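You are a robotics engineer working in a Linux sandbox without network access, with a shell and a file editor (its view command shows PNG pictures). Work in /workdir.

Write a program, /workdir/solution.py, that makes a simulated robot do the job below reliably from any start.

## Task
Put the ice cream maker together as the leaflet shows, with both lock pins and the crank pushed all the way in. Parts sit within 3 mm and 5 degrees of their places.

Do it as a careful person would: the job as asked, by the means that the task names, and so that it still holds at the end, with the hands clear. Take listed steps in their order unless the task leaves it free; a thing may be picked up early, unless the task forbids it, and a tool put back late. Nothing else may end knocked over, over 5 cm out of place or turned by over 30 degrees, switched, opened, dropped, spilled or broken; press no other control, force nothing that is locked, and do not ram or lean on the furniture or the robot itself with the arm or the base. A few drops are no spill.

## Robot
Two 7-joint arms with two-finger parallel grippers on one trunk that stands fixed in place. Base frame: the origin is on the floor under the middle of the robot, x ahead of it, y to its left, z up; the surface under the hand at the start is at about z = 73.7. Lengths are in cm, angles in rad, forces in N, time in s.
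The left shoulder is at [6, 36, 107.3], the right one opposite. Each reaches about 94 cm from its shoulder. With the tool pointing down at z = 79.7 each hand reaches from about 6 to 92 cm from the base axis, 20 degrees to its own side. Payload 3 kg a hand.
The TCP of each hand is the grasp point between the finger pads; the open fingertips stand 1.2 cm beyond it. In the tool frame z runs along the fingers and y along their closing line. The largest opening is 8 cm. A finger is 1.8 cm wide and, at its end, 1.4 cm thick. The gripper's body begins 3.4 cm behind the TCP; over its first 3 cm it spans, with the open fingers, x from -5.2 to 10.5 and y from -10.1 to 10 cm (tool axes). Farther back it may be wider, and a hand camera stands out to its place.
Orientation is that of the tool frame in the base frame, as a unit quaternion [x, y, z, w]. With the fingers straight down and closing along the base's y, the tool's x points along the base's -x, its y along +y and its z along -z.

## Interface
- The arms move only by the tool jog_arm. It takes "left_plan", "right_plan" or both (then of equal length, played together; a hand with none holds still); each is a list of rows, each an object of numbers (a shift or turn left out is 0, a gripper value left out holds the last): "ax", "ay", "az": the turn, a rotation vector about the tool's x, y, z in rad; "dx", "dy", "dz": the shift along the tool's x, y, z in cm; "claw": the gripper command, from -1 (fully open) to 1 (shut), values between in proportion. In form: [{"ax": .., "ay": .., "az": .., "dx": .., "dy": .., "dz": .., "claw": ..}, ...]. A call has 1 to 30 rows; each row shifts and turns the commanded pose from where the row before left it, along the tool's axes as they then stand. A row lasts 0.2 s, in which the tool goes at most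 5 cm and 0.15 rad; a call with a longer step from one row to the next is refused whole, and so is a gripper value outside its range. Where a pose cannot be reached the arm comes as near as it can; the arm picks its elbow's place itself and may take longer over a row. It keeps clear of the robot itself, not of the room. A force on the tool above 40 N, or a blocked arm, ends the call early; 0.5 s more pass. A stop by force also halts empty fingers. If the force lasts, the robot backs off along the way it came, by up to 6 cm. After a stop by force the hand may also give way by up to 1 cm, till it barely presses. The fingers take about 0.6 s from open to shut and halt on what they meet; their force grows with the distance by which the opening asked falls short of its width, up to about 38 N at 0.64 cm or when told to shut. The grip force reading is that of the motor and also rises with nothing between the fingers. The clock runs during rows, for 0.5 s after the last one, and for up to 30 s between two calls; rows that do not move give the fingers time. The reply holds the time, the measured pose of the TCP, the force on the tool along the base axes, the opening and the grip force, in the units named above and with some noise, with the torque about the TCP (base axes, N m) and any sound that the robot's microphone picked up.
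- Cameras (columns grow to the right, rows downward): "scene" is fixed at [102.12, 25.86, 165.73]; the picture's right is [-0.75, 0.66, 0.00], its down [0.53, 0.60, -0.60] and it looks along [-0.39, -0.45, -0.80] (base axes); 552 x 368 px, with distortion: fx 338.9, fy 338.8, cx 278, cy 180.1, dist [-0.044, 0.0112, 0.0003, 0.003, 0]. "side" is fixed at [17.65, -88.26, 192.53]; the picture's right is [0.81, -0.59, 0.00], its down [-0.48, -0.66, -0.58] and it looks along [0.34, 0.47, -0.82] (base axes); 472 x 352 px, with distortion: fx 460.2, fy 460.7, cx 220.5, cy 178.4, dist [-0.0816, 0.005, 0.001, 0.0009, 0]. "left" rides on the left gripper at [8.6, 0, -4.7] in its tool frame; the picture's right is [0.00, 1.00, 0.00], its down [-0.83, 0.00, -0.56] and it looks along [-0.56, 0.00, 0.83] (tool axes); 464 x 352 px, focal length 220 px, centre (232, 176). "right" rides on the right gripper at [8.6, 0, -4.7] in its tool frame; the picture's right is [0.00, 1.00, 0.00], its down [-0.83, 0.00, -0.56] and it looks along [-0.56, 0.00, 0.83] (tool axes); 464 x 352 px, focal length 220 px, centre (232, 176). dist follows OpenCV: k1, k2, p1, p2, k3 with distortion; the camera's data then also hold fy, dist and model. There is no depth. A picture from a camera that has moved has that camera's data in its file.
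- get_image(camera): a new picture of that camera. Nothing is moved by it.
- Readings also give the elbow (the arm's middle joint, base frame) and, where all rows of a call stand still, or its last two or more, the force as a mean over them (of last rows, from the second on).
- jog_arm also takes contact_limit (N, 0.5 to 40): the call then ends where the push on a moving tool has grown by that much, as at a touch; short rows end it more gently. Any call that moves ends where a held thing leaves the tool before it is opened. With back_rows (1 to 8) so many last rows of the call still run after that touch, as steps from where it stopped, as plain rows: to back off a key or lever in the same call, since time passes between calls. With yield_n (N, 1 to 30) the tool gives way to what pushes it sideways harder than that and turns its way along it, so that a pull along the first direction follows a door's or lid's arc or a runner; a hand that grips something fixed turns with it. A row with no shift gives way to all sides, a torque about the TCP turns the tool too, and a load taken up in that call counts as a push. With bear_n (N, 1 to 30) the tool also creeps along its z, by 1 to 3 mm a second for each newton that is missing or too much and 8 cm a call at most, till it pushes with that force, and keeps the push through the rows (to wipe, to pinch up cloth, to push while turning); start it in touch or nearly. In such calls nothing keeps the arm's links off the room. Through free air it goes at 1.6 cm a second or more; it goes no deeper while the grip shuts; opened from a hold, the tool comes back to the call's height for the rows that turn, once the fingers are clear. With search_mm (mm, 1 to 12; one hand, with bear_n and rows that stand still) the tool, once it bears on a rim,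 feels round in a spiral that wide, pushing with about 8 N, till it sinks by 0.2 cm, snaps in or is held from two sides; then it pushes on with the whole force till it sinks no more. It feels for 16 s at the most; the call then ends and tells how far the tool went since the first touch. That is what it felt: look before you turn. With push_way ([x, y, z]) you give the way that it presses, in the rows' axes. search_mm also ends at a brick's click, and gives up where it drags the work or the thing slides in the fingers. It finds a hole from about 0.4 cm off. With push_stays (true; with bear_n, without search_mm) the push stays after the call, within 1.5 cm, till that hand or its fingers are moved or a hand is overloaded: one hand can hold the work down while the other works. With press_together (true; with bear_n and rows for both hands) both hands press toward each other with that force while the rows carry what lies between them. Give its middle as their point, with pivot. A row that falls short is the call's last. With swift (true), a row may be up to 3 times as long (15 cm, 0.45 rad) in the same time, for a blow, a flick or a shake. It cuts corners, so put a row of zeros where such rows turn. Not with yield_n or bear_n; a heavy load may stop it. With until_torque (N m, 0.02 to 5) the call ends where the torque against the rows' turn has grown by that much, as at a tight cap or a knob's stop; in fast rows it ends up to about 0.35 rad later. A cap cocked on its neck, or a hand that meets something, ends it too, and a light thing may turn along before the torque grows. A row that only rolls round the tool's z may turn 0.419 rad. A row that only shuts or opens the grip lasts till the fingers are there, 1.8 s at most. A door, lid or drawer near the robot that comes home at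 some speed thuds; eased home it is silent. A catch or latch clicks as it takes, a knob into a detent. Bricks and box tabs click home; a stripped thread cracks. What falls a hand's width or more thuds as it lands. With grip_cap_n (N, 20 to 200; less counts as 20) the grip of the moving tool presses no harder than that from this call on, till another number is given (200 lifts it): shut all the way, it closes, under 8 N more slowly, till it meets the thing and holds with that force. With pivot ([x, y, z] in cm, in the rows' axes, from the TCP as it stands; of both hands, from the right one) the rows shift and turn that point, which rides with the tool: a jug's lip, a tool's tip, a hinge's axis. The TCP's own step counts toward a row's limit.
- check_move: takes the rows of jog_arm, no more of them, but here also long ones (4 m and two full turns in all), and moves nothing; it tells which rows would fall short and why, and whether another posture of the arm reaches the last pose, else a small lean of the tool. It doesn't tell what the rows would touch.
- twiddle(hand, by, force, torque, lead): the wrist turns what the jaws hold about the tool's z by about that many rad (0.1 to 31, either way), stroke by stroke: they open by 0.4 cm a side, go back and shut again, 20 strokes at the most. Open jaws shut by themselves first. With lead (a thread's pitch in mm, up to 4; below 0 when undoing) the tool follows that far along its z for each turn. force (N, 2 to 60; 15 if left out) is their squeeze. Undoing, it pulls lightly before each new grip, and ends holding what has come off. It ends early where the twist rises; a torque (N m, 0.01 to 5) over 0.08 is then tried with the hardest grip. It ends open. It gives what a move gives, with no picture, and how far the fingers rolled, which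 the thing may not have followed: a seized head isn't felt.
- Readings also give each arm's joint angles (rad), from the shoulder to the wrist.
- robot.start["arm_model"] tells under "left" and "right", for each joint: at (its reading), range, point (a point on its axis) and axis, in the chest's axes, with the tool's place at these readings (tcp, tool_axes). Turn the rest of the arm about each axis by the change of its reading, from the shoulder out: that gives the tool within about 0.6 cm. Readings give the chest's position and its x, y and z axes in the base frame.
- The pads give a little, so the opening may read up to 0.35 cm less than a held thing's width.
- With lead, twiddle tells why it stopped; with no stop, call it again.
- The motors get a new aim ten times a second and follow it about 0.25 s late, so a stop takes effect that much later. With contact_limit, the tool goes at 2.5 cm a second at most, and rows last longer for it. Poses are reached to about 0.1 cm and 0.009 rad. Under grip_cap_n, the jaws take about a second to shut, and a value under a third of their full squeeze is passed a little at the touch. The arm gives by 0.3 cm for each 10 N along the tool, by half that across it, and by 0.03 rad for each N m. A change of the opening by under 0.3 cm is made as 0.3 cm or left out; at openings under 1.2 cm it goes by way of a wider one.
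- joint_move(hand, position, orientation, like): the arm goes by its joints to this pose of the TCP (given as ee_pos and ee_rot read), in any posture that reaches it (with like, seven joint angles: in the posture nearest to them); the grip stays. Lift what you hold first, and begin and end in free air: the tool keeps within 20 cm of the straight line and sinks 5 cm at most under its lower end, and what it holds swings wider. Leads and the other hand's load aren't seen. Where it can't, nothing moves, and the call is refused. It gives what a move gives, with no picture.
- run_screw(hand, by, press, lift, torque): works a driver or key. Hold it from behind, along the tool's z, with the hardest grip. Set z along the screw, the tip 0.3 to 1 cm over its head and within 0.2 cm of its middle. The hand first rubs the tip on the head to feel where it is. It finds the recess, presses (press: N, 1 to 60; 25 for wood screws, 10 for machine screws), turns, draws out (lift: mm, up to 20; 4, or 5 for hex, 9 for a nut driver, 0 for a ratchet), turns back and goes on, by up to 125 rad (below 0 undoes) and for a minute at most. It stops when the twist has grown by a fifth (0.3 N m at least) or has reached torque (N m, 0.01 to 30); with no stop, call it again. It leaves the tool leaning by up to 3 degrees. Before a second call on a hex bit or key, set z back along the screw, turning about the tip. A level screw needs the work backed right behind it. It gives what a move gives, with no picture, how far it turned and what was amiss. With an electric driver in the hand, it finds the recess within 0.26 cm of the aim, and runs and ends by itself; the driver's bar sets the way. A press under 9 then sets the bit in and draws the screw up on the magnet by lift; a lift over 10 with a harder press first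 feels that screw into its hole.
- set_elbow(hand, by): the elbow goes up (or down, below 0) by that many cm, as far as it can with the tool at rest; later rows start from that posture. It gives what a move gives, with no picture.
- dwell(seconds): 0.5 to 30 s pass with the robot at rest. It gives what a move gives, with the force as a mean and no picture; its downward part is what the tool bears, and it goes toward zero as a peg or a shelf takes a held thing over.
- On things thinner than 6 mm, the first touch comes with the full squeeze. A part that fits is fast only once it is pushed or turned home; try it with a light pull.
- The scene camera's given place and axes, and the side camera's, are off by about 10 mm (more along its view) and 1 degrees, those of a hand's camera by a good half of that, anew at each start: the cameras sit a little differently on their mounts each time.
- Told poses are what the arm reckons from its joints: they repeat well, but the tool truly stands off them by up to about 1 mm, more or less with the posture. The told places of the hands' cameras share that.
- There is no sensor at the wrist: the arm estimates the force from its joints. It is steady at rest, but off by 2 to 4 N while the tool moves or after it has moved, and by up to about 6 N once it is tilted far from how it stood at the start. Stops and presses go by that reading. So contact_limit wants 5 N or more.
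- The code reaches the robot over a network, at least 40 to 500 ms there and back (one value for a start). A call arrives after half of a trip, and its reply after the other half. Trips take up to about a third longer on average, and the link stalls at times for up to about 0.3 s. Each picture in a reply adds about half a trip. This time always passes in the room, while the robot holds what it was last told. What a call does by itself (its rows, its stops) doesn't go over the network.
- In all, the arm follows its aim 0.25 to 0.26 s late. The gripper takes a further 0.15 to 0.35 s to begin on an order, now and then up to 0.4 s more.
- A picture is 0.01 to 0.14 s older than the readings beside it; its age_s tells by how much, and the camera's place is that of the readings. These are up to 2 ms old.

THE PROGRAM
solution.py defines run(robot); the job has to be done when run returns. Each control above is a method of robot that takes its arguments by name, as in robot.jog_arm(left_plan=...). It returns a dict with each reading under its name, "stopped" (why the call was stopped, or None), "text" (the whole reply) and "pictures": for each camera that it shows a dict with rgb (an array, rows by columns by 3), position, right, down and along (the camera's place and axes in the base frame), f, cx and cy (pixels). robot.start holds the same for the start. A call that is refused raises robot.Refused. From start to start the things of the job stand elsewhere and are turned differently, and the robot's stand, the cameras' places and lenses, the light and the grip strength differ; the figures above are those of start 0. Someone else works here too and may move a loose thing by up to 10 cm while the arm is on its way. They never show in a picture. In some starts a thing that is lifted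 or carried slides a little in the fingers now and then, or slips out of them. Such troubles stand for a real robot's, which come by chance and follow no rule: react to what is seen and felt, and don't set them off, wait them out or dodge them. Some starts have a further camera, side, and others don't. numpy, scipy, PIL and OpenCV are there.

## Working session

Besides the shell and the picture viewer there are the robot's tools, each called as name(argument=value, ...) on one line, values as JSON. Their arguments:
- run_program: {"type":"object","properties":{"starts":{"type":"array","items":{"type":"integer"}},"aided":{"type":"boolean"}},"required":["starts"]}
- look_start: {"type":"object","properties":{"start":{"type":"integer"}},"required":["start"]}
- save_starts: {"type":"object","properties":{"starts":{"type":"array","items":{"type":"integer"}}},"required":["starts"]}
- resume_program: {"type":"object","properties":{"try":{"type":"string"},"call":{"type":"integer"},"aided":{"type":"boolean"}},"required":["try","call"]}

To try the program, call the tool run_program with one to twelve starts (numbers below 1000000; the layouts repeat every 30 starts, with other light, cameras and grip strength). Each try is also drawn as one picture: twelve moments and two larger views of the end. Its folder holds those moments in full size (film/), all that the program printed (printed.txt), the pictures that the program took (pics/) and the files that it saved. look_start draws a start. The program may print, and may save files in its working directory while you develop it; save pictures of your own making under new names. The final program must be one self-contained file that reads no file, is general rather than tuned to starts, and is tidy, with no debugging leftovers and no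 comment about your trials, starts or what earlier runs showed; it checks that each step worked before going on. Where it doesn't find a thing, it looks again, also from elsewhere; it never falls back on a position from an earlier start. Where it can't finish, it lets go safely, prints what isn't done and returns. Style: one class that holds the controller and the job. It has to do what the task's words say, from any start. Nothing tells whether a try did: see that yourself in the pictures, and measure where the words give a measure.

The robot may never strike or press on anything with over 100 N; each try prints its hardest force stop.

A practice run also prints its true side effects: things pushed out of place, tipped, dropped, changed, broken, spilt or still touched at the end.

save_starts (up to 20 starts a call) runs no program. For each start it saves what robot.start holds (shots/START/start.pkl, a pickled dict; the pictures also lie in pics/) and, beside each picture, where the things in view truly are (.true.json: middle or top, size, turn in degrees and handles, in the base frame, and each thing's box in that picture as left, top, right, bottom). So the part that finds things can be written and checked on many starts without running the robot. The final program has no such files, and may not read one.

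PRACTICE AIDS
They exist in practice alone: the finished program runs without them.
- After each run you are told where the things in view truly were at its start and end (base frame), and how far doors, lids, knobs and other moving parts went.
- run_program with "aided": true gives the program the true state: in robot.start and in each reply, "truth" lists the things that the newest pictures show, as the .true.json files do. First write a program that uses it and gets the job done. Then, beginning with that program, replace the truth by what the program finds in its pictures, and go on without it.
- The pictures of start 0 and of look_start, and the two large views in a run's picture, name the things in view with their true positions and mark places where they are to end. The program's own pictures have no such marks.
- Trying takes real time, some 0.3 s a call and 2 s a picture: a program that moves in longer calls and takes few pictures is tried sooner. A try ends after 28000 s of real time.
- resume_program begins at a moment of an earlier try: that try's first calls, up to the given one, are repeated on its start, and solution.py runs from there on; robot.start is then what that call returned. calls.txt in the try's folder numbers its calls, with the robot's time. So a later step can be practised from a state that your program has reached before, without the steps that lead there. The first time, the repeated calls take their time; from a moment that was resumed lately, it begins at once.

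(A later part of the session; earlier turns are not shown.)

```bash
cd /workdir; ls; wc -l src/*.py; cat src/4_parts.py
```

```text
dev
pics
runs
shots
solution.py
src
start0
tmp
   75 src/1_geometry.py
  121 src/2_shapes.py
  267 src/3_vision.py
  136 src/4_parts.py
  844 src/5_job.py
 1443 total


# ---------------------------------------------------------------- the hand, and how each part is taken and fitted

SIDE = {"left": 1, "right": -1}
OTHER = {"left": "right", "right": "left"}
TRAY = {"left": "tray 1", "right": "tray 2"}
# The hand behind the fingers, as boxes in the tool frame: body, plug, camera, its strut, wrist.
HAND_BOXES = np.array([[(-2.3, 2.3), (-10.2, 10.2), (-11, -3.4)], [(-5.2, 0), (-1.6, 1.6), (-7.8, -4.3)],
                       [(7, 10.5), (-1.7, 1.7), (-8, -4.4)], [(0, 8), (-1.2, 1.2), (-10, -6.5)],
                       [(-5, 5), (-10, 5), (-24, -11)]])
HAND_CORNERS = np.array([corner for sides in HAND_BOXES for corner in product(*sides)])
HAND_CLOUD = np.array([point for sides in HAND_BOXES
                       for point in product(*(np.linspace(a, b, int((b - a) / 2) + 2) for a, b in sides))])
FINGER_BOX = np.array([[(-0.95, 0.95), (0, 1.45), (-3.4, 1.2)]])
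FINGER_FLARE = 0.58
FREE_HEIGHT = 21.5
# By how many cm a newton two arms give that press against each other.
GIVE = 0.06


def box_distance(boxes, points):
    outside = np.maximum(boxes[:, None, :, 0] - points, points - boxes[:, None, :, 1])
    return norm(outside.clip(0), axis=2).min(initial=99)


def pointing(yaw=0, pitch=0):
    """The tool down with its camera looking along yaw, then swung by pitch to point that way too."""
    return rz(yaw) @ ry(-pitch) @ DOWN


def tip_drop(pitch):
    """How far the lowest edge of pitched fingertips lies under the TCP."""
    return 1.2 * np.cos(np.radians(pitch)) + 0.9 * abs(np.sin(np.radians(pitch)))


def looking(point, yaw, slant, distance, roll=0):
    """The tool pose from which the hand's camera looks at a point."""
    return shift(*point) @ rz(yaw) @ ry(180 - slant) @ rz(90 + roll) @ shift(z=-distance) @ inv(MOUNT)


def touching(point, yaw, pitches, swings=(0,)):
    """Tool poses whose shut fingertips meet an upright face at a point, coming along yaw."""
    return [shift(*point) @ rz(yaw) @ rx(swing) @ pointing(0, pitch) @ shift(0.9, 0, -1.2) @ rz(flip)
            for pitch, swing, flip in product(pitches, swings, (0, 180))]


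def grips(poses, width, opening, cost=0.0, guesses=()):
    """Tool poses in a part's frame, each also with the hand turned round; guesses are ways it may then settle."""
    return [SimpleNamespace(pose=pose @ rz(flip), width=width, opening=opening, cost=cost, guesses=list(guesses))
            for pose, flip in product(poses, HALVES)]


def reaching_grips(short, leans, opening):
    """Grips on the dome of a frame that stands far off and broadside; it tips into them as the fingers shut."""
    return grips([rz(side) @ shift(0, -short, 4.1) @ rx(lean) @ pointing(spin)
                  for side, lean, spin in product(HALVES, leans, (0, -22, 22))], 4.2, opening, 6,
                 [shift(z=4.1) @ rx(tip) @ shift(z=-4.1) for tip in range(-32, 33, 4)])


def over_crank(along, down, depth, yaw):
    """Tool poses on a crank that lies on either side, along its shaft and down its arm, the tips depth under it."""
    return [rx(90 * side) @ shift(along, -down * side, tip_drop(pitch) - depth) @ pointing(yaw, pitch)
            for side, pitch in product((1, -1), PITCHES)]


# A grip that costs this much only serves to fetch a part, which is then taken anew.
FETCH = 25
ROUND = range(0, 360, 30)
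HALVES = (0, 180)
PITCHES = (0, -10, 10, -20, 20, -30, 30, -40, 40)
GRIPS = {
    "tub": grips([rz(a) @ shift(0, 7.25, z) @ DOWN for a, z in product(range(0, 360, 15), (11.6, 12.9))
                  if abs(a % 180 - 90) > 25], 1.0, 3.2),
    "bracket": grips([shift(-8.9, 0.15, 14) @ pointing(0, p) for p in (0, 20, 40)], 3.7, 6),
    "pinned bracket": grips([shift(-8.7, -0.66, 14) @ pointing(0, p) for p in (0, 20, 40)], 5.3, 7.5),
    "can": grips([rz(a) @ shift(0, 3.85, 10.1) @ pointing(0, p) for a, p in product(ROUND, PITCHES)], 0.38, 2)
    + grips([rz(a) @ shift(0, 3.85, 10.4) @ pointing(0, p) for a, p in product(HALVES, (-62, -50, 50, 62))], 0.38, 2, FETCH),
    "dasher": grips([shift(z=13) @ pointing(a, p) for a, p in product((0, 45, 90, 135), PITCHES)], 0.8, 4)
    + grips([shift(z=1.1) @ pointing(a, p) for a, p in product((45, 135, 225, 315), (90, 105, 120))], 0.8, 3, FETCH),
    "cover": grips([shift(z=1.42 + tip_drop(p)) @ pointing(a, p) for a, p in product(ROUND[:6], PITCHES)], 2.3, 5),
    "gear": grips([shift(z=0.2 + tip_drop(p)) @ pointing(a, p) for a, p in product(ROUND[:6], PITCHES)], 4.0, 6.5),
    "frame": grips([shift(z=4.2) @ pointing(a, p) for a, p in product((0, -25, 25), PITCHES)], 4.1, 7)
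    + reaching_grips(0.5, (22, 28), 6.6) + reaching_grips(1.4, (28, 32, 34), 8)
    + grips([rz(a) @ shift(x, 0, z) @ rx(90) @ pointing(0, p)
             for (a, x, z), p in product(((0, -8.1, 1.7), (180, 8.1, 1.7)), PITCHES[:7])], 3.38, 5.5, FETCH),
    "pin": grips([shift(0, -1.5, tip_drop(p) - 0.72) @ pointing(90, p) for p in (0, 10, 15, 20, 25, 30, 40)], 1.5, 3.2)
    + grips([shift(0, y, tip_drop(p) - 0.6) @ pointing(90, p) for y, p in product((-1.4, -0.8, -0.2), PITCHES)], 1.5, 2.4, FETCH)
    + grips([shift(0, 0.8, tip_drop(p) - 0.6) @ pointing(0, p) for p in PITCHES], 4.7, 6, FETCH + 2),
    "crank": grips(over_crank(0.32, 1.75, 0.85, 90), 0.72, 2.2) + grips(over_crank(3.3, 7.5, 0.75, 0), 1.95, 3.8, FETCH)
    + grips(over_crank(-3, 0, 0.45, 0) + over_crank(-6, 0, 0.4, 0), 0.95, 2.6, FETCH + 1),
}
# The share of a thing's edges that pictures must confirm for it to be found beyond doubt.
SURE = {"tray": 0.36, "tub": 0.3, "can": 0.45, "dasher": 0.36, "cover": 0.45, "gear": 0.29, "frame": 0.34, "pin": 0.3, "crank": 0.36}
# How a thing may lie on a level top, as it should first, and by what turn about the upright it looks the same (0: by any).
RESTS = {
    "tray": [(SAME, 180)],
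    "tub": [(SAME, 180)],
    "can": [(SAME, 0), (shift(z=4) @ ry(90), 360)],
    "dasher": [(SAME, 90), (shift(z=2.58) @ ry(90) @ rz(45), 360)],
    "cover": [(SAME, 0)],
    "gear": [(SAME, 0)],
    "frame": [(SAME, 360), *((shift(z=2.08) @ ry(7) @ rx(side), 360) for side in (90, -90))],
    "pin": [(shift(z=0.8), 360)],
    "crank": [(shift(z=1) @ rx(side), 360) for side in (-90, 90)],
}


def step(hand, seat, turns, way, run, force=0, braces=None, presses=None):
    """A step of the leaflet: the seat in the tub's frame, the turns that the part may have there, the way it goes
    in and the length over which it is guided. A push fit also has the force that starts it, the places where
    the other hand backs the tub, and those where fingertips can press it."""
    return SimpleNamespace(hand=hand, seat=seat, turns=turns, way=np.array(way, float), run=run,
                           force=force, braces=braces, presses=presses)


STEPS = {
    "can": step("left", shift(z=1.2), ROUND, -UP, 11.7),
    "dasher": step("left", shift(z=1.6), (0, 90, 180, 270), -UP, 10.4),
    "cover": step("left", shift(z=11.2), ROUND, -UP, 4.6),
    "gear": step("left", shift(z=13.7), ROUND, -UP, 2.1),
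    "frame": step("right", shift(z=12.8), HALVES, -UP, 2.4),
    "pin 1": step("right", shift(8.07, -1.75, 14.0), range(0, 360, 15), (0, 1, 0), 3.2, 17,
                  touching((8.1, 2.1, 14.4), -90, (35, 45, 55), (0, 8, 15)), touching((0, -1.6, 0), 90, (35, 45))),
    "pin 2": step("right", shift(-8.07, -1.75, 14.0), range(0, 360, 15), (0, 1, 0), 3.2, 17,
                  touching((-8.1, 2.1, 14.4), -90, (35, 45, 55), (0, 15, 30)), touching((0, -1.6, 0), 90, (35, 45))),
    "crank": step("right", shift(10.9, 0, 17.2), (60, 75, 90, 270, 285, 300), (-1, 0, 0), 6.3, 27,
                  touching((-9.85, 0, 14.5), 0, (25, 40), (-20, 0, 20)), touching((0.64, 0, 0), 180, (30,), (-20, 0, 20))),
}
# Tool poses, about the root of the crank's handle, that hold it midway through a stroke.
HANDLE_HOLDS = [shift(x=5) @ rx(swing) @ pointing(180, pitch) @ shift(z=-0.3)
                for pitch, swing in product((12, 20), (-12, 0, 12, 25, 37, 50))]


def kind_of(name):
    return name.split()[0]
```

```bash
cd /workdir; sed -n 1,420p src/5_job.py
```

```text
class Assembler:
    """Drives the two arms and does the leaflet's steps. A RuntimeError tells of a mishap to recover from."""

    def __init__(self, robot):
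        self.robot = robot
        self.readings = robot.start
        self.shoulders = {hand: np.add(robot.start["chest position"], robot.start["arm_model"][hand]["point"][0])
                          for hand in SIDE}
        self.corrections = {hand: SAME for hand in SIDE}
        self.table = 74.0
        self.poses = {}
        self.clutter = np.zeros((0, 3))
        self.racks = np.zeros((0, 3))
        self.held = None
        self.backing = None
        self.done = []

    # ------------------------------------------------------------ moving

    def tool(self, hand):
        pose = shift(*self.readings[f"{hand}_ee_pos"])
        pose[:3, :3] = Rotation.from_quat(self.readings[f"{hand}_ee_rot"]).as_matrix()
        return pose

    def opening(self, hand):
        return self.readings[f"{hand}_grip_width"]

    def force(self, hand):
        return np.array(self.readings[f"{hand}_wrist_force"])

    def posture(self, hand, tools):
        """The tool's lean as a rotation vector, its yaw, its roll from the middle of its range, and the wrist."""
        axis, place = tools[..., :3, 2], tools[..., :3, 3]
        lean = unit(np.cross(axis, UP)) * np.arctan2(norm(axis[..., :2], axis=-1), -axis[..., 2])[..., None]
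        middle = heading(np.moveaxis(place - self.shoulders[hand], -1, 0)) - 45 * SIDE[hand]
        roll = wrap(heading([tools[..., 1, 1] - tools[..., 0, 0], -tools[..., 1, 0] - tools[..., 0, 1]]) - middle)
        flange = place - 20.7 * axis
        wrist = flange + 8.8 * unit(np.cross(np.cross(axis, self.shoulders[hand] - flange), axis))
        return lean, middle + roll, roll, wrist

    def line(self, hand, start, end, shares):
        """Poses on the straight way between two, rolling the way round that the wrist can go."""
        (lean, lean_end), (yaw, yaw_end), *_ = self.posture(hand, np.array([start, end]))
        return [shift(*(start + k * (end - start))[:3, 3]) @ turn(lean + k * (lean_end - lean))
                @ pointing(yaw + k * (yaw_end - yaw)) for k in shares]

    def rows(self, hand, path):
        steps = [inv(a) @ b for a, b in zip([self.tool(hand), *path], path)]
        return [dict(zip(("dx", "dy", "dz", "ax", "ay", "az"), map(float, [*s[:3, 3], *rotvec(s)]))) for s in steps]

    def play(self, hand, rows, **options):
        """Runs rows; tells whether a touch that was asked for ended them."""
        for first in range(0, len(rows), 30):
            self.readings = self.robot.jog_arm(**{f"{hand}_plan": rows[first:first + 30]}, **options)
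            if self.held and self.opening(self.held.hand) < self.held.width / 2:
                raise RuntimeError(f"the {self.held.name} slipped out of the fingers")
            if self.readings["stopped"]:
                if "contact_limit" in options:
                    return True
                raise RuntimeError(f"the {hand} arm was stopped: {self.readings['stopped']}")
        return False

    def move(self, hand, *targets, pace=4.5):
        """Goes through the targets in eased straight legs, at most pace cm a row."""
        path, start = [], self.tool(hand)
        for end in targets:
            lean, yaw, *_ = self.posture(hand, np.array([start, end]))
            swing = norm(lean[1] - lean[0]) + np.radians(abs(yaw[1] - yaw[0]))
            count = int(1.5 * max(norm((end - start)[:3, 3]) / pace, swing / 0.14)) + 1
            shares = np.arange(1, count + 1) / count
            path += self.line(hand, start, end, shares ** 2 * (3 - 2 * shares))
            start = end
        self.play(hand, self.rows(hand, path))
        if norm((self.tool(hand) - start)[:3, 3]) > 1.5:
            raise RuntimeError(f"the {hand} arm did not get where it should")

    def settle(self, hand, target):
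        """Goes to a pose nearby and takes out the error of place that the joints' play leaves."""
        self.move(hand, target, pace=1)
        for _ in range(2):
            error = (target - self.tool(hand))[:3, 3]
            if norm(error) > 0.07:
                self.play(hand, self.rows(hand, [shift(*error) @ self.tool(hand)]))

    def feel(self, hand, way, limit, pace=0.3):
        """Goes straight by the vector way till the push has grown by limit; tells whether it has."""
        count = int(norm(way) / pace) + 1
        path = [shift(*way * k / count) @ self.tool(hand) for k in range(1, count + 1)]
        return self.play(hand, self.rows(hand, path), contact_limit=limit)

    def feel_round(self, hand, way, force):
        """Bears along the direction way and circles, so that the held part sinks into a hole nearby."""
        self.readings = self.robot.jog_arm(**{f"{hand}_plan": [{"dz": 0.0}] * 10}, bear_n=force, search_mm=5,
                                           push_way=(way @ self.tool(hand)[:3, :3]).tolist())

    def raised(self, hand, tool):
        """The pose, lifted till the hand and its load pass over all the parts."""
        points = [HAND_CORNERS, [1.5 * UP]]
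        if self.held and self.held.hand == hand:
            points.append(transform(self.held.pose, SHAPES[kind_of(self.held.name)].cloud))
        lowest = transform(tool, np.concatenate(points))[:, 2].min()
        return shift(z=max(0, self.table + FREE_HEIGHT - lowest)) @ tool

    def travel(self, hand, target):
        """Goes up, over and down to a pose; beside the other hand the tool does not turn."""
        way, end = [self.raised(hand, self.tool(hand))], self.raised(hand, target)
        leaving, nearing = (norm((pose - self.tool(OTHER[hand]))[:2, 3]) < 22 for pose in (way[0], end))
        if leaving:
            way.append(shift(y=22 * SIDE[hand]) @ way[0])
        if nearing:
            way.append(shift(*(way[-1] - end)[:2, 3]) @ end)
        self.move(hand, *way, end, target, pace=3.5 if self.held else 4.8)

    def park(self, hand):
        """Takes a hand out of the other's way; a load stays over the table."""
        rest = shift(38, 42 * SIDE[hand], self.table + 38) @ DOWN
        if self.held and self.held.hand == hand:
            reach = (self.middle(TRAY[hand]) - self.shoulders[hand])[:2] + [0, 5 * SIDE[hand]]
            spot = self.shoulders[hand][:2] + unit(reach) * min(norm(reach), 68)
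            rest = self.raised(hand, shift(*spot) @ pointing(self.posture(hand, self.tool(hand))[1]))
        if norm((self.tool(hand) - rest)[:3, 3]) > 3:
            self.travel(hand, rest)
            self.unwind(hand)

    def unwind(self, hand):
        """Takes out the twist that the upper arm gathers over many moves, before it runs a joint into its stop."""
        if abs(self.readings[f"{hand}_joint angles"][2]) > 0.4:
            with suppress(self.robot.Refused):
                self.readings = self.robot.joint_move(
                    hand=hand, position=self.readings[f"{hand}_ee_pos"], orientation=self.readings[f"{hand}_ee_rot"],
                    like=self.robot.start[f"{hand}_joint angles"])

    def set_fingers(self, hand, opening):
        self.play(hand, [{"claw": float(np.clip(1 - opening / 4, -1, 1))}])

    # ------------------------------------------------------------ choosing poses

    def cloud(self, name, pose=None):
        return transform(self.poses[name] if pose is None else pose, SHAPES[kind_of(name)].cloud)

    def obstacles(self, *left_out):
        return np.concatenate([self.clutter] + [self.cloud(name) for name in self.poses if name not in left_out])

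    def strain(self, hand, tools):
        """What each pose costs the arm in stretch, roll and lean; infinite beyond its reach."""
        lean, _, roll, wrist = self.posture(hand, np.array(tools))
        stretch = norm(wrist - self.shoulders[hand], axis=-1)
        cost = ((stretch - 63).clip(0) / 4) ** 3 + (roll / 115) ** 4 + (norm(lean, axis=-1) / 0.55) ** 2
        return np.where((stretch < 71.75) & (abs(roll) < 152), cost, np.inf)

    def crowding(self, hand, tool, opening, others, own=np.zeros((0, 3))):
        """What a pose costs for want of room; infinite where hand or forearm would touch. The fingers may touch own."""
        everything = np.concatenate([others, own])
        everything = everything[norm(everything - tool[:3, 3], axis=1) < 45]
        wrist = self.posture(hand, tool)[3]
        along = unit(self.shoulders[hand] - wrist)
        forearm = norm(everything - wrist - ((everything - wrist) @ along).clip(0)[:, None] * along, axis=1)
        near = transform(inv(tool), others[norm(others - tool[:3, 3], axis=1) < 10])
        near[:, 1] = abs(near[:, 1]) - opening / 2 - FINGER_FLARE * (-0.3 - near[:, 2]).clip(0)
        room = min(box_distance(HAND_BOXES, transform(inv(tool), everything)) - 0.3, box_distance(FINGER_BOX, near) - 0.05,
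                   transform(tool, HAND_CORNERS)[:, 2].min() - self.table - 1.2, forearm.min(initial=99) - 7)
        return 0.6 / (room + 0.25) if room > 0 else np.inf

    def rate(self, hand, tools, *room):
        return np.array([cost + self.crowding(hand, tool, *room) if cost < np.inf else cost
                         for tool, cost in zip(tools, self.strain(hand, tools))])

    def reachable(self, hand, *targets):
        """Asks the arm whether it can travel to the first target and go on through the others."""
        start, end = self.raised(hand, self.tool(hand)), self.raised(hand, targets[0])
        rows = self.rows(hand, self.line(hand, start, end, np.linspace(0.1, 1, 8)) + list(targets))
        return "fall short" not in self.robot.check_move(**{f"{hand}_plan": rows})["text"]

    def cheapest(self, hand, tools, costs):
        """The number of the cheapest pose, or row of poses, that the arm says it reaches, or None."""
        return next((i for i in np.argsort(costs)[:10]
                     if costs[i] < np.inf and self.reachable(hand, *np.reshape(tools[i], (-1, 4, 4)))), None)

    def brace_costs(self, name, tool):
        """What each way to back the tub costs while the hand that pushes stands at tool."""
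        job = STEPS[name]
        others = np.concatenate([self.obstacles("tub", name), transform(tool, HAND_CLOUD)])
        return self.rate(OTHER[job.hand], self.poses["tub"] @ job.braces, 0, others, self.cloud("tub"))

    def seatings(self, name, hand, in_hand, width):
        """The poses that the part may take in the tub, the tool's pose for each, and its cost."""
        job, tub, others = STEPS[name], self.poses["tub"], self.obstacles(name)
        seats = [job.seat @ turn(job.way * np.radians(angle)) for angle in job.turns]
        tools = tub @ seats @ inv(in_hand)
        costs = np.concatenate([self.rate(hand, [tool], width + 0.8, others, self.cloud(name, tub @ seat))
                                for seat, tool in zip(seats, tools)])
        if name == "frame":
            # The wrong way round, the brackets only hold the frame for a new grip.
            costs[1] += FETCH - 10
        if job.braces:
            costs += [self.brace_costs(name, tool).min() if cost < np.inf and hand == job.hand else np.inf
                      for tool, cost in zip(tools, costs)]
        return seats, tools, costs

    def seat_costs(self, name, hand):
        """What each grip costs at the seat; where it does not serve there, what a fetch costs."""
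        return np.array([min(FETCH, grip.cost + self.seatings(name, hand, inv(grip.pose), grip.width)[2].min())
                         if grip.cost < FETCH else grip.cost for grip in GRIPS[kind_of(name)]])

    def grip_costs(self, name, hand, pose, more=np.zeros((0, 3))):
        """What each grip costs on a part at a pose."""
        others, own = np.concatenate([self.obstacles(name), more]), self.cloud(name, pose)
        return np.concatenate([self.rate(hand, [pose @ grip.pose], grip.opening, others, own) for grip in GRIPS[kind_of(name)]])

    def choose_grip(self, name, hand):
        choices, pose = GRIPS[kind_of(name)], self.poses[name]
        costs = self.grip_costs(name, hand, pose) + self.seat_costs(name, hand)
        best = self.cheapest(hand, [pose @ grip.pose for grip in choices], costs)
        return None if best is None else choices[best]

    def free_places(self, name):
        """Poses in which a part can lie on a tray or between the trays, clear of everything."""
        taken, racks = cKDTree(self.obstacles(name)), cKDTree(self.racks[:, :2])
        trays = np.concatenate([self.cloud(tray) for tray in TRAY.values()])[:, :2]
        dice = np.random.default_rng(0)
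        spots = dice.uniform(trays.min(0), trays.max(0), (2000, 2))
        spots = spots[(self.inside(spots, *TRAY.values()) > 6) & (norm(spots - self.poses["tub"][:2, 3], axis=1) > 12)]
        for spot, (rest, _) in product(spots, RESTS[kind_of(name)]):
            on_tray = any(abs(transform(inv(self.poses[tray]), [*spot, self.table])).max() < 15 for tray in TRAY.values())
            pose = shift(*spot, self.table + 0.6 * on_tray) @ rz(dice.uniform(0, 360)) @ rest
            points = self.cloud(name, pose)[::3]
            if taken.query(points)[0].min() > 1.5 and racks.query(points[:, :2])[0].min() > 2.5:
                yield pose

    # ------------------------------------------------------------ looking

    def picture(self, hand):
        picture = self.robot.get_image(camera=hand)["pictures"][hand]
        return make_view(picture, self.tool(hand), self.opening(hand), self.corrections[hand])

    def middle(self, name):
        return transform(self.poses[name], SHAPES[kind_of(name)].middle)

    def screens(self, *left_out):
        """The triangles of the parts that stand about and may hide others."""
        return [transform(pose, SHAPES[kind_of(name)].triangles) for name, pose in self.poses.items()
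                if name not in (*left_out, *TRAY.values(), self.held and self.held.name)]

    def look_at(self, hand, point, distance=26):
        """Two pictures of a point from the left and the right of the arm's line to it."""
        self.park(OTHER[hand])
        views, bearing = [], heading(point - self.shoulders[hand])
        for aside in (-25, 25):
            tools = [self.raised(hand, looking(point, bearing + aside, slant, distance * farther))
                     for slant, farther in ((25, 1), (35, 1), (42, 1.15), (48, 1.4), (55, 1.8))]
            self.travel(hand, tools[np.argmin(self.strain(hand, tools) + np.arange(5))])
            views.append(self.picture(hand))
        return views

    def refit(self, name, views, spread, starts=None, sure=False):
        """Fits a thing from its last pose or from given ones, and keeps the result if the views confirm it."""
        shape, screens = SHAPES[kind_of(name)], self.screens(name)
        if name == "tub":
            spread = (*spread[:3], 0, 0, spread[5])
            if "frame" in self.done:
                shape, screens = SHAPES["framed tub"], self.screens("tub", "frame")
        fits = []
        for start in [self.poses[name]] if starts is None else starts:
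            middle = transform(start, shape.middle)
            coarse = [shrunk(view, shape.grain * view.f / norm(view.pose[:3, 3] - middle)) for view in views]
            fits.append(fit(shape, start, coarse, shift(*middle), spread, screens, 7 if len(views) < 3 else 5))
        pose, share = max(fits, key=lambda result: result[1], default=(None, 0))
        confirmed = share > SURE[kind_of(name)] * (1 if sure else 0.8)
        if confirmed:
            self.place(name, pose)
        return confirmed

    def place(self, name, pose):
        """Notes a thing's pose; the tub stands level, and what sits in it goes with it."""
        if name == "tub":
            pose = shift(*transform(pose, 12 * UP) - 12 * UP) @ rz(heading(pose[:, 0]))
            for part in self.riders():
                self.poses[part] = pose @ inv(self.poses["tub"]) @ self.poses[part]
        self.poses[name] = pose

    def riders(self):
        return [name for name in STEPS if name in self.poses and self.seat_error(name)[1] < 1.5]

    def seat_guesses(self, name):
        """Poses that a part may have in its seat or on its way in."""
        job = STEPS[name]
        angles = {"dasher": range(0, 90, 15), "frame": HALVES, "crank": range(0, 360, 6)}.get(name, [0])
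        return [self.poses["tub"] @ job.seat @ shift(*-job.way * short) @ turn(job.way * np.radians(angle))
                for short, angle in product(np.linspace(0, 0.85 * job.run, 6) if job.braces else [0], angles)]

    def seek(self, name, views, low=(35, -80), high=(105, 80), sure=False):
        """Searches a patch of the table for a thing; one that was seen before may have fallen over or into its seat."""
        kind = kind_of(name)
        floor = self.table + (0 if kind in ("tub", "tray") else 0.45)
        rivals = [other for other in self.poses if other != name and (kind_of(other) == "tray") == (kind == "tray")]
        taken = cKDTree(np.concatenate([np.zeros((1, 3)), *map(self.cloud, rivals)]))
        starts = [pose for rest, period in RESTS[kind][:None if name in self.poses else 1]
                  for pose in search(SHAPES[kind], shift(z=floor) @ rest, period, views, low, high, 6)
                  if np.mean(taken.query(self.cloud(name, pose))[0] < 0.8) < 0.4
                  and not ("tub" in rivals and norm((pose - self.poses["tub"])[:2, 3]) < 7.5)]
        if name in STEPS and name in self.poses:
            starts += self.seat_guesses(name)
        return self.refit(name, views, (0.5, 0.5, 0.5, 4, 4, 5), starts, sure)

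    def face_label(self, views, before):
        """Turns the tub's pose end for end if its pale label, or else its pose before, speaks for that."""
        tub = self.poses["tub"]
        evidence = 3 * tub[:3, 0] @ before[:3, 0]
        for view, side in product(views, (1, -1)):
            spots = np.array([(x, y * side, z) for x, y in arc(7.4, range(-110, -69, 5)) for z in (5, 5.8, 6.6, 7.4)])
            facing = (unit(transform(inv(tub), view.pose[:3, 3]) - spots) * unit(spots * [1, 1, 0])).sum(1)
            pixels = project(view, transform(tub, spots))[None]
            red, _, blue = sample(view.smooth, pixels)[0].T
            paleness = ramp(blue / (red + 5), 0.4, 0.7) - 0.5
            evidence += side * (sample(open_mask(view), pixels)[0] * ramp(facing, 0.2, 0.5) * paleness).sum()
        if evidence < 0:
            self.place("tub", tub @ rz(180))

    def locate(self, name, hand):
        """Looks for a thing where it was, then around there, then all over the table."""
        before, spread = self.poses[name], (0.5, 0.5, 0.25, 3, 3, 4)
        views = self.look_at(hand, self.middle(name), 30 if name == "tub" else 25)
        if self.refit(name, views, spread, sure=True):
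            return
        if not self.seek(name, views, self.middle(name)[:2] - 15, self.middle(name)[:2] + 15, sure=True):
            for eye, place in (("left", "tray 1"), ("left", "tub"), ("right", "tub"), ("right", "tray 2")):
                views += self.look_at(eye, self.middle(place), 42)
            if not self.seek(name, views):
                raise RuntimeError(f"the {name} is nowhere to be seen")
        if name == "tub":
            self.face_label(views, before)
        if not self.refit(name, self.look_at(hand, self.middle(name)), spread, sure=name in self.riders()):
            raise RuntimeError(f"a closer look does not confirm the {name}")

    def survey(self):
        """Calibrates both hand cameras on a round of views, and finds the table and all things in them."""
        views, spots = [], []
        for hand, side in SIDE.items():
            self.park(OTHER[hand])
            self.set_fingers(hand, 8)
            own = []
            for x, y, yaw, slant, distance, roll in ((66, 48, 15, 25, 46, 0), (70, 26, 50, 40, 48, -10),
                                                     (68, 24, -10, 10, 41, 0), (68, 14, -45, 17, 43, 65),
                                                     (72, 14, -75, 42, 50, 10), (74, 14, -15, 52, 47, -15),
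                                                     (74, 2, -20, 36, 48, 15)):
                self.travel(hand, looking((x, y * side, self.table), yaw * side, slant, distance, roll * side))
                own.append(self.picture(hand))
            self.corrections[hand], seen = calibrate(own)
            for view in own:
                view.pose = view.told @ self.corrections[hand]
            views += own
            spots.extend(seen)
        spots, levels = np.array(spots), self.table + np.arange(-5, 5, 0.05)
        votes = sum(np.exp(-((spots[:, 2:] - levels - floor) / 0.2) ** 2).sum(0) for floor in (0, 0.6))
        self.table = levels[votes.argmax()]
        for name in ("tub", "tray 1", "tray 2", "can", "dasher", "cover", "gear", "frame", "crank", "pin 1", "pin 2"):
            if not self.seek(name, views, sure=True):
                for hand, side in SIDE.items():
                    views += self.look_at(hand, np.array([72, 32 * side, self.table]), 40)
                if not self.seek(name, views):
                    raise RuntimeError(f"the {name} is nowhere to be seen")
            self.table = self.poses["tub"][2, 3]
        self.face_label(views, 0 * SAME)
        self.poses["tray 1"], self.poses["tray 2"] = sorted((self.poses["tray 1"], self.poses["tray 2"]), key=lambda p: -p[1, 3])
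        self.racks = np.concatenate([self.cloud(name) for name in ("dasher", "pin 1", "pin 2", "crank")])
        spots = spots[abs(spots[:, 2] - self.table - 20) < 17]
        spots = spots[cKDTree(self.obstacles("tray 1", "tray 2")).query(spots)[0] > 6]
        spots = spots[cKDTree(spots).query(spots, [12])[0][:, 0] < 3]
        if len(spots) > 1:
            groups = fclusterdata(spots, 7, "distance")
            self.clutter = spots[groups == np.bincount(groups).argmax()]

    def see_held(self, guesses=()):
        """Measures how the held part sits in the fingers; gives the picture, with the part as a blind spot."""
        held, view = self.held, self.picture(self.held.hand)
        shape = SHAPES[kind_of(held.name)]

        def best_fit(starts, factors=(1,)):
            fits = [(view.tool @ start, 0) for start in starts]
            for factor in factors:
                spread = np.multiply((0.2, 0.1, 0.25, 1.5, 3, 2), factor ** 0.7)
                fits = [fit(shape, pose, [shrunk(view, factor)], view.tool, spread) for pose, _ in fits]
            return max(fits, key=lambda result: result[1])

        pose, share = best_fit([held.pose, *guesses])
        if shape.radius < 3.5:
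            # A wide search for the tilt of a small part would go astray.
            rival = best_fit([shift(x, 0, z) @ held.pose for x, z in product((-0.3, 0, 0.3), (-0.2, 0.2, 0.5))])
        elif share < 0.85 * held.share:
            rival = best_fit([shift(z=z) @ ry(a) @ held.pose for z, a in product((-0.2, 0.4), range(-20, 21, 10))], (4, 2, 1))
        else:
            rival = pose, share
        if rival[1] > 1.1 * share:
            pose, share = rival
        held.pose, held.share = inv(view.tool) @ pose, share
        view.blind = np.concatenate([view.blind, transform(pose, shape.triangles)])
        return view

    # ------------------------------------------------------------ the tub's place

    def inside(self, spots, *names):
        """How far each spot lies inside a band stretched round some things."""
        sides = ConvexHull(np.concatenate([self.cloud(name) for name in names])[:, :2]).equations
        return -(spots @ sides[:, :2].T + sides[:, 2]).max(1)

    def station_costs(self, tubs):
        """What the steps still to do cost the arms with the tub at each of these poses."""
        def best(hand, tools):
            return self.strain(hand, tubs[:, None] @ np.array(tools)).min(1).clip(0, 50)

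        # The right hand works before the label, which must therefore not face the left arm.
        facing = wrap(heading(tubs[:, :2, 1].T) - heading((tubs[:, :3, 3] - self.shoulders["left"]).T))
        costs = [((58 - abs(facing)).clip(0) / 6) ** 2,
                 best("right", [STEPS["crank"].seat @ shift(5, 0, -7.5) @ rx(swing) @ pointing(180, 20) for swing in (0, 25)])]
        for name, job in STEPS.items():
            if name not in self.done and job.braces:
                grip = pointing(90, 20) if name != "crank" else shift(y=-1.75) @ pointing(90, 20)
                costs += [best(job.hand, [shift(*-job.way * back) @ job.seat @ grip]) for back in (0, job.run + 1)]
```

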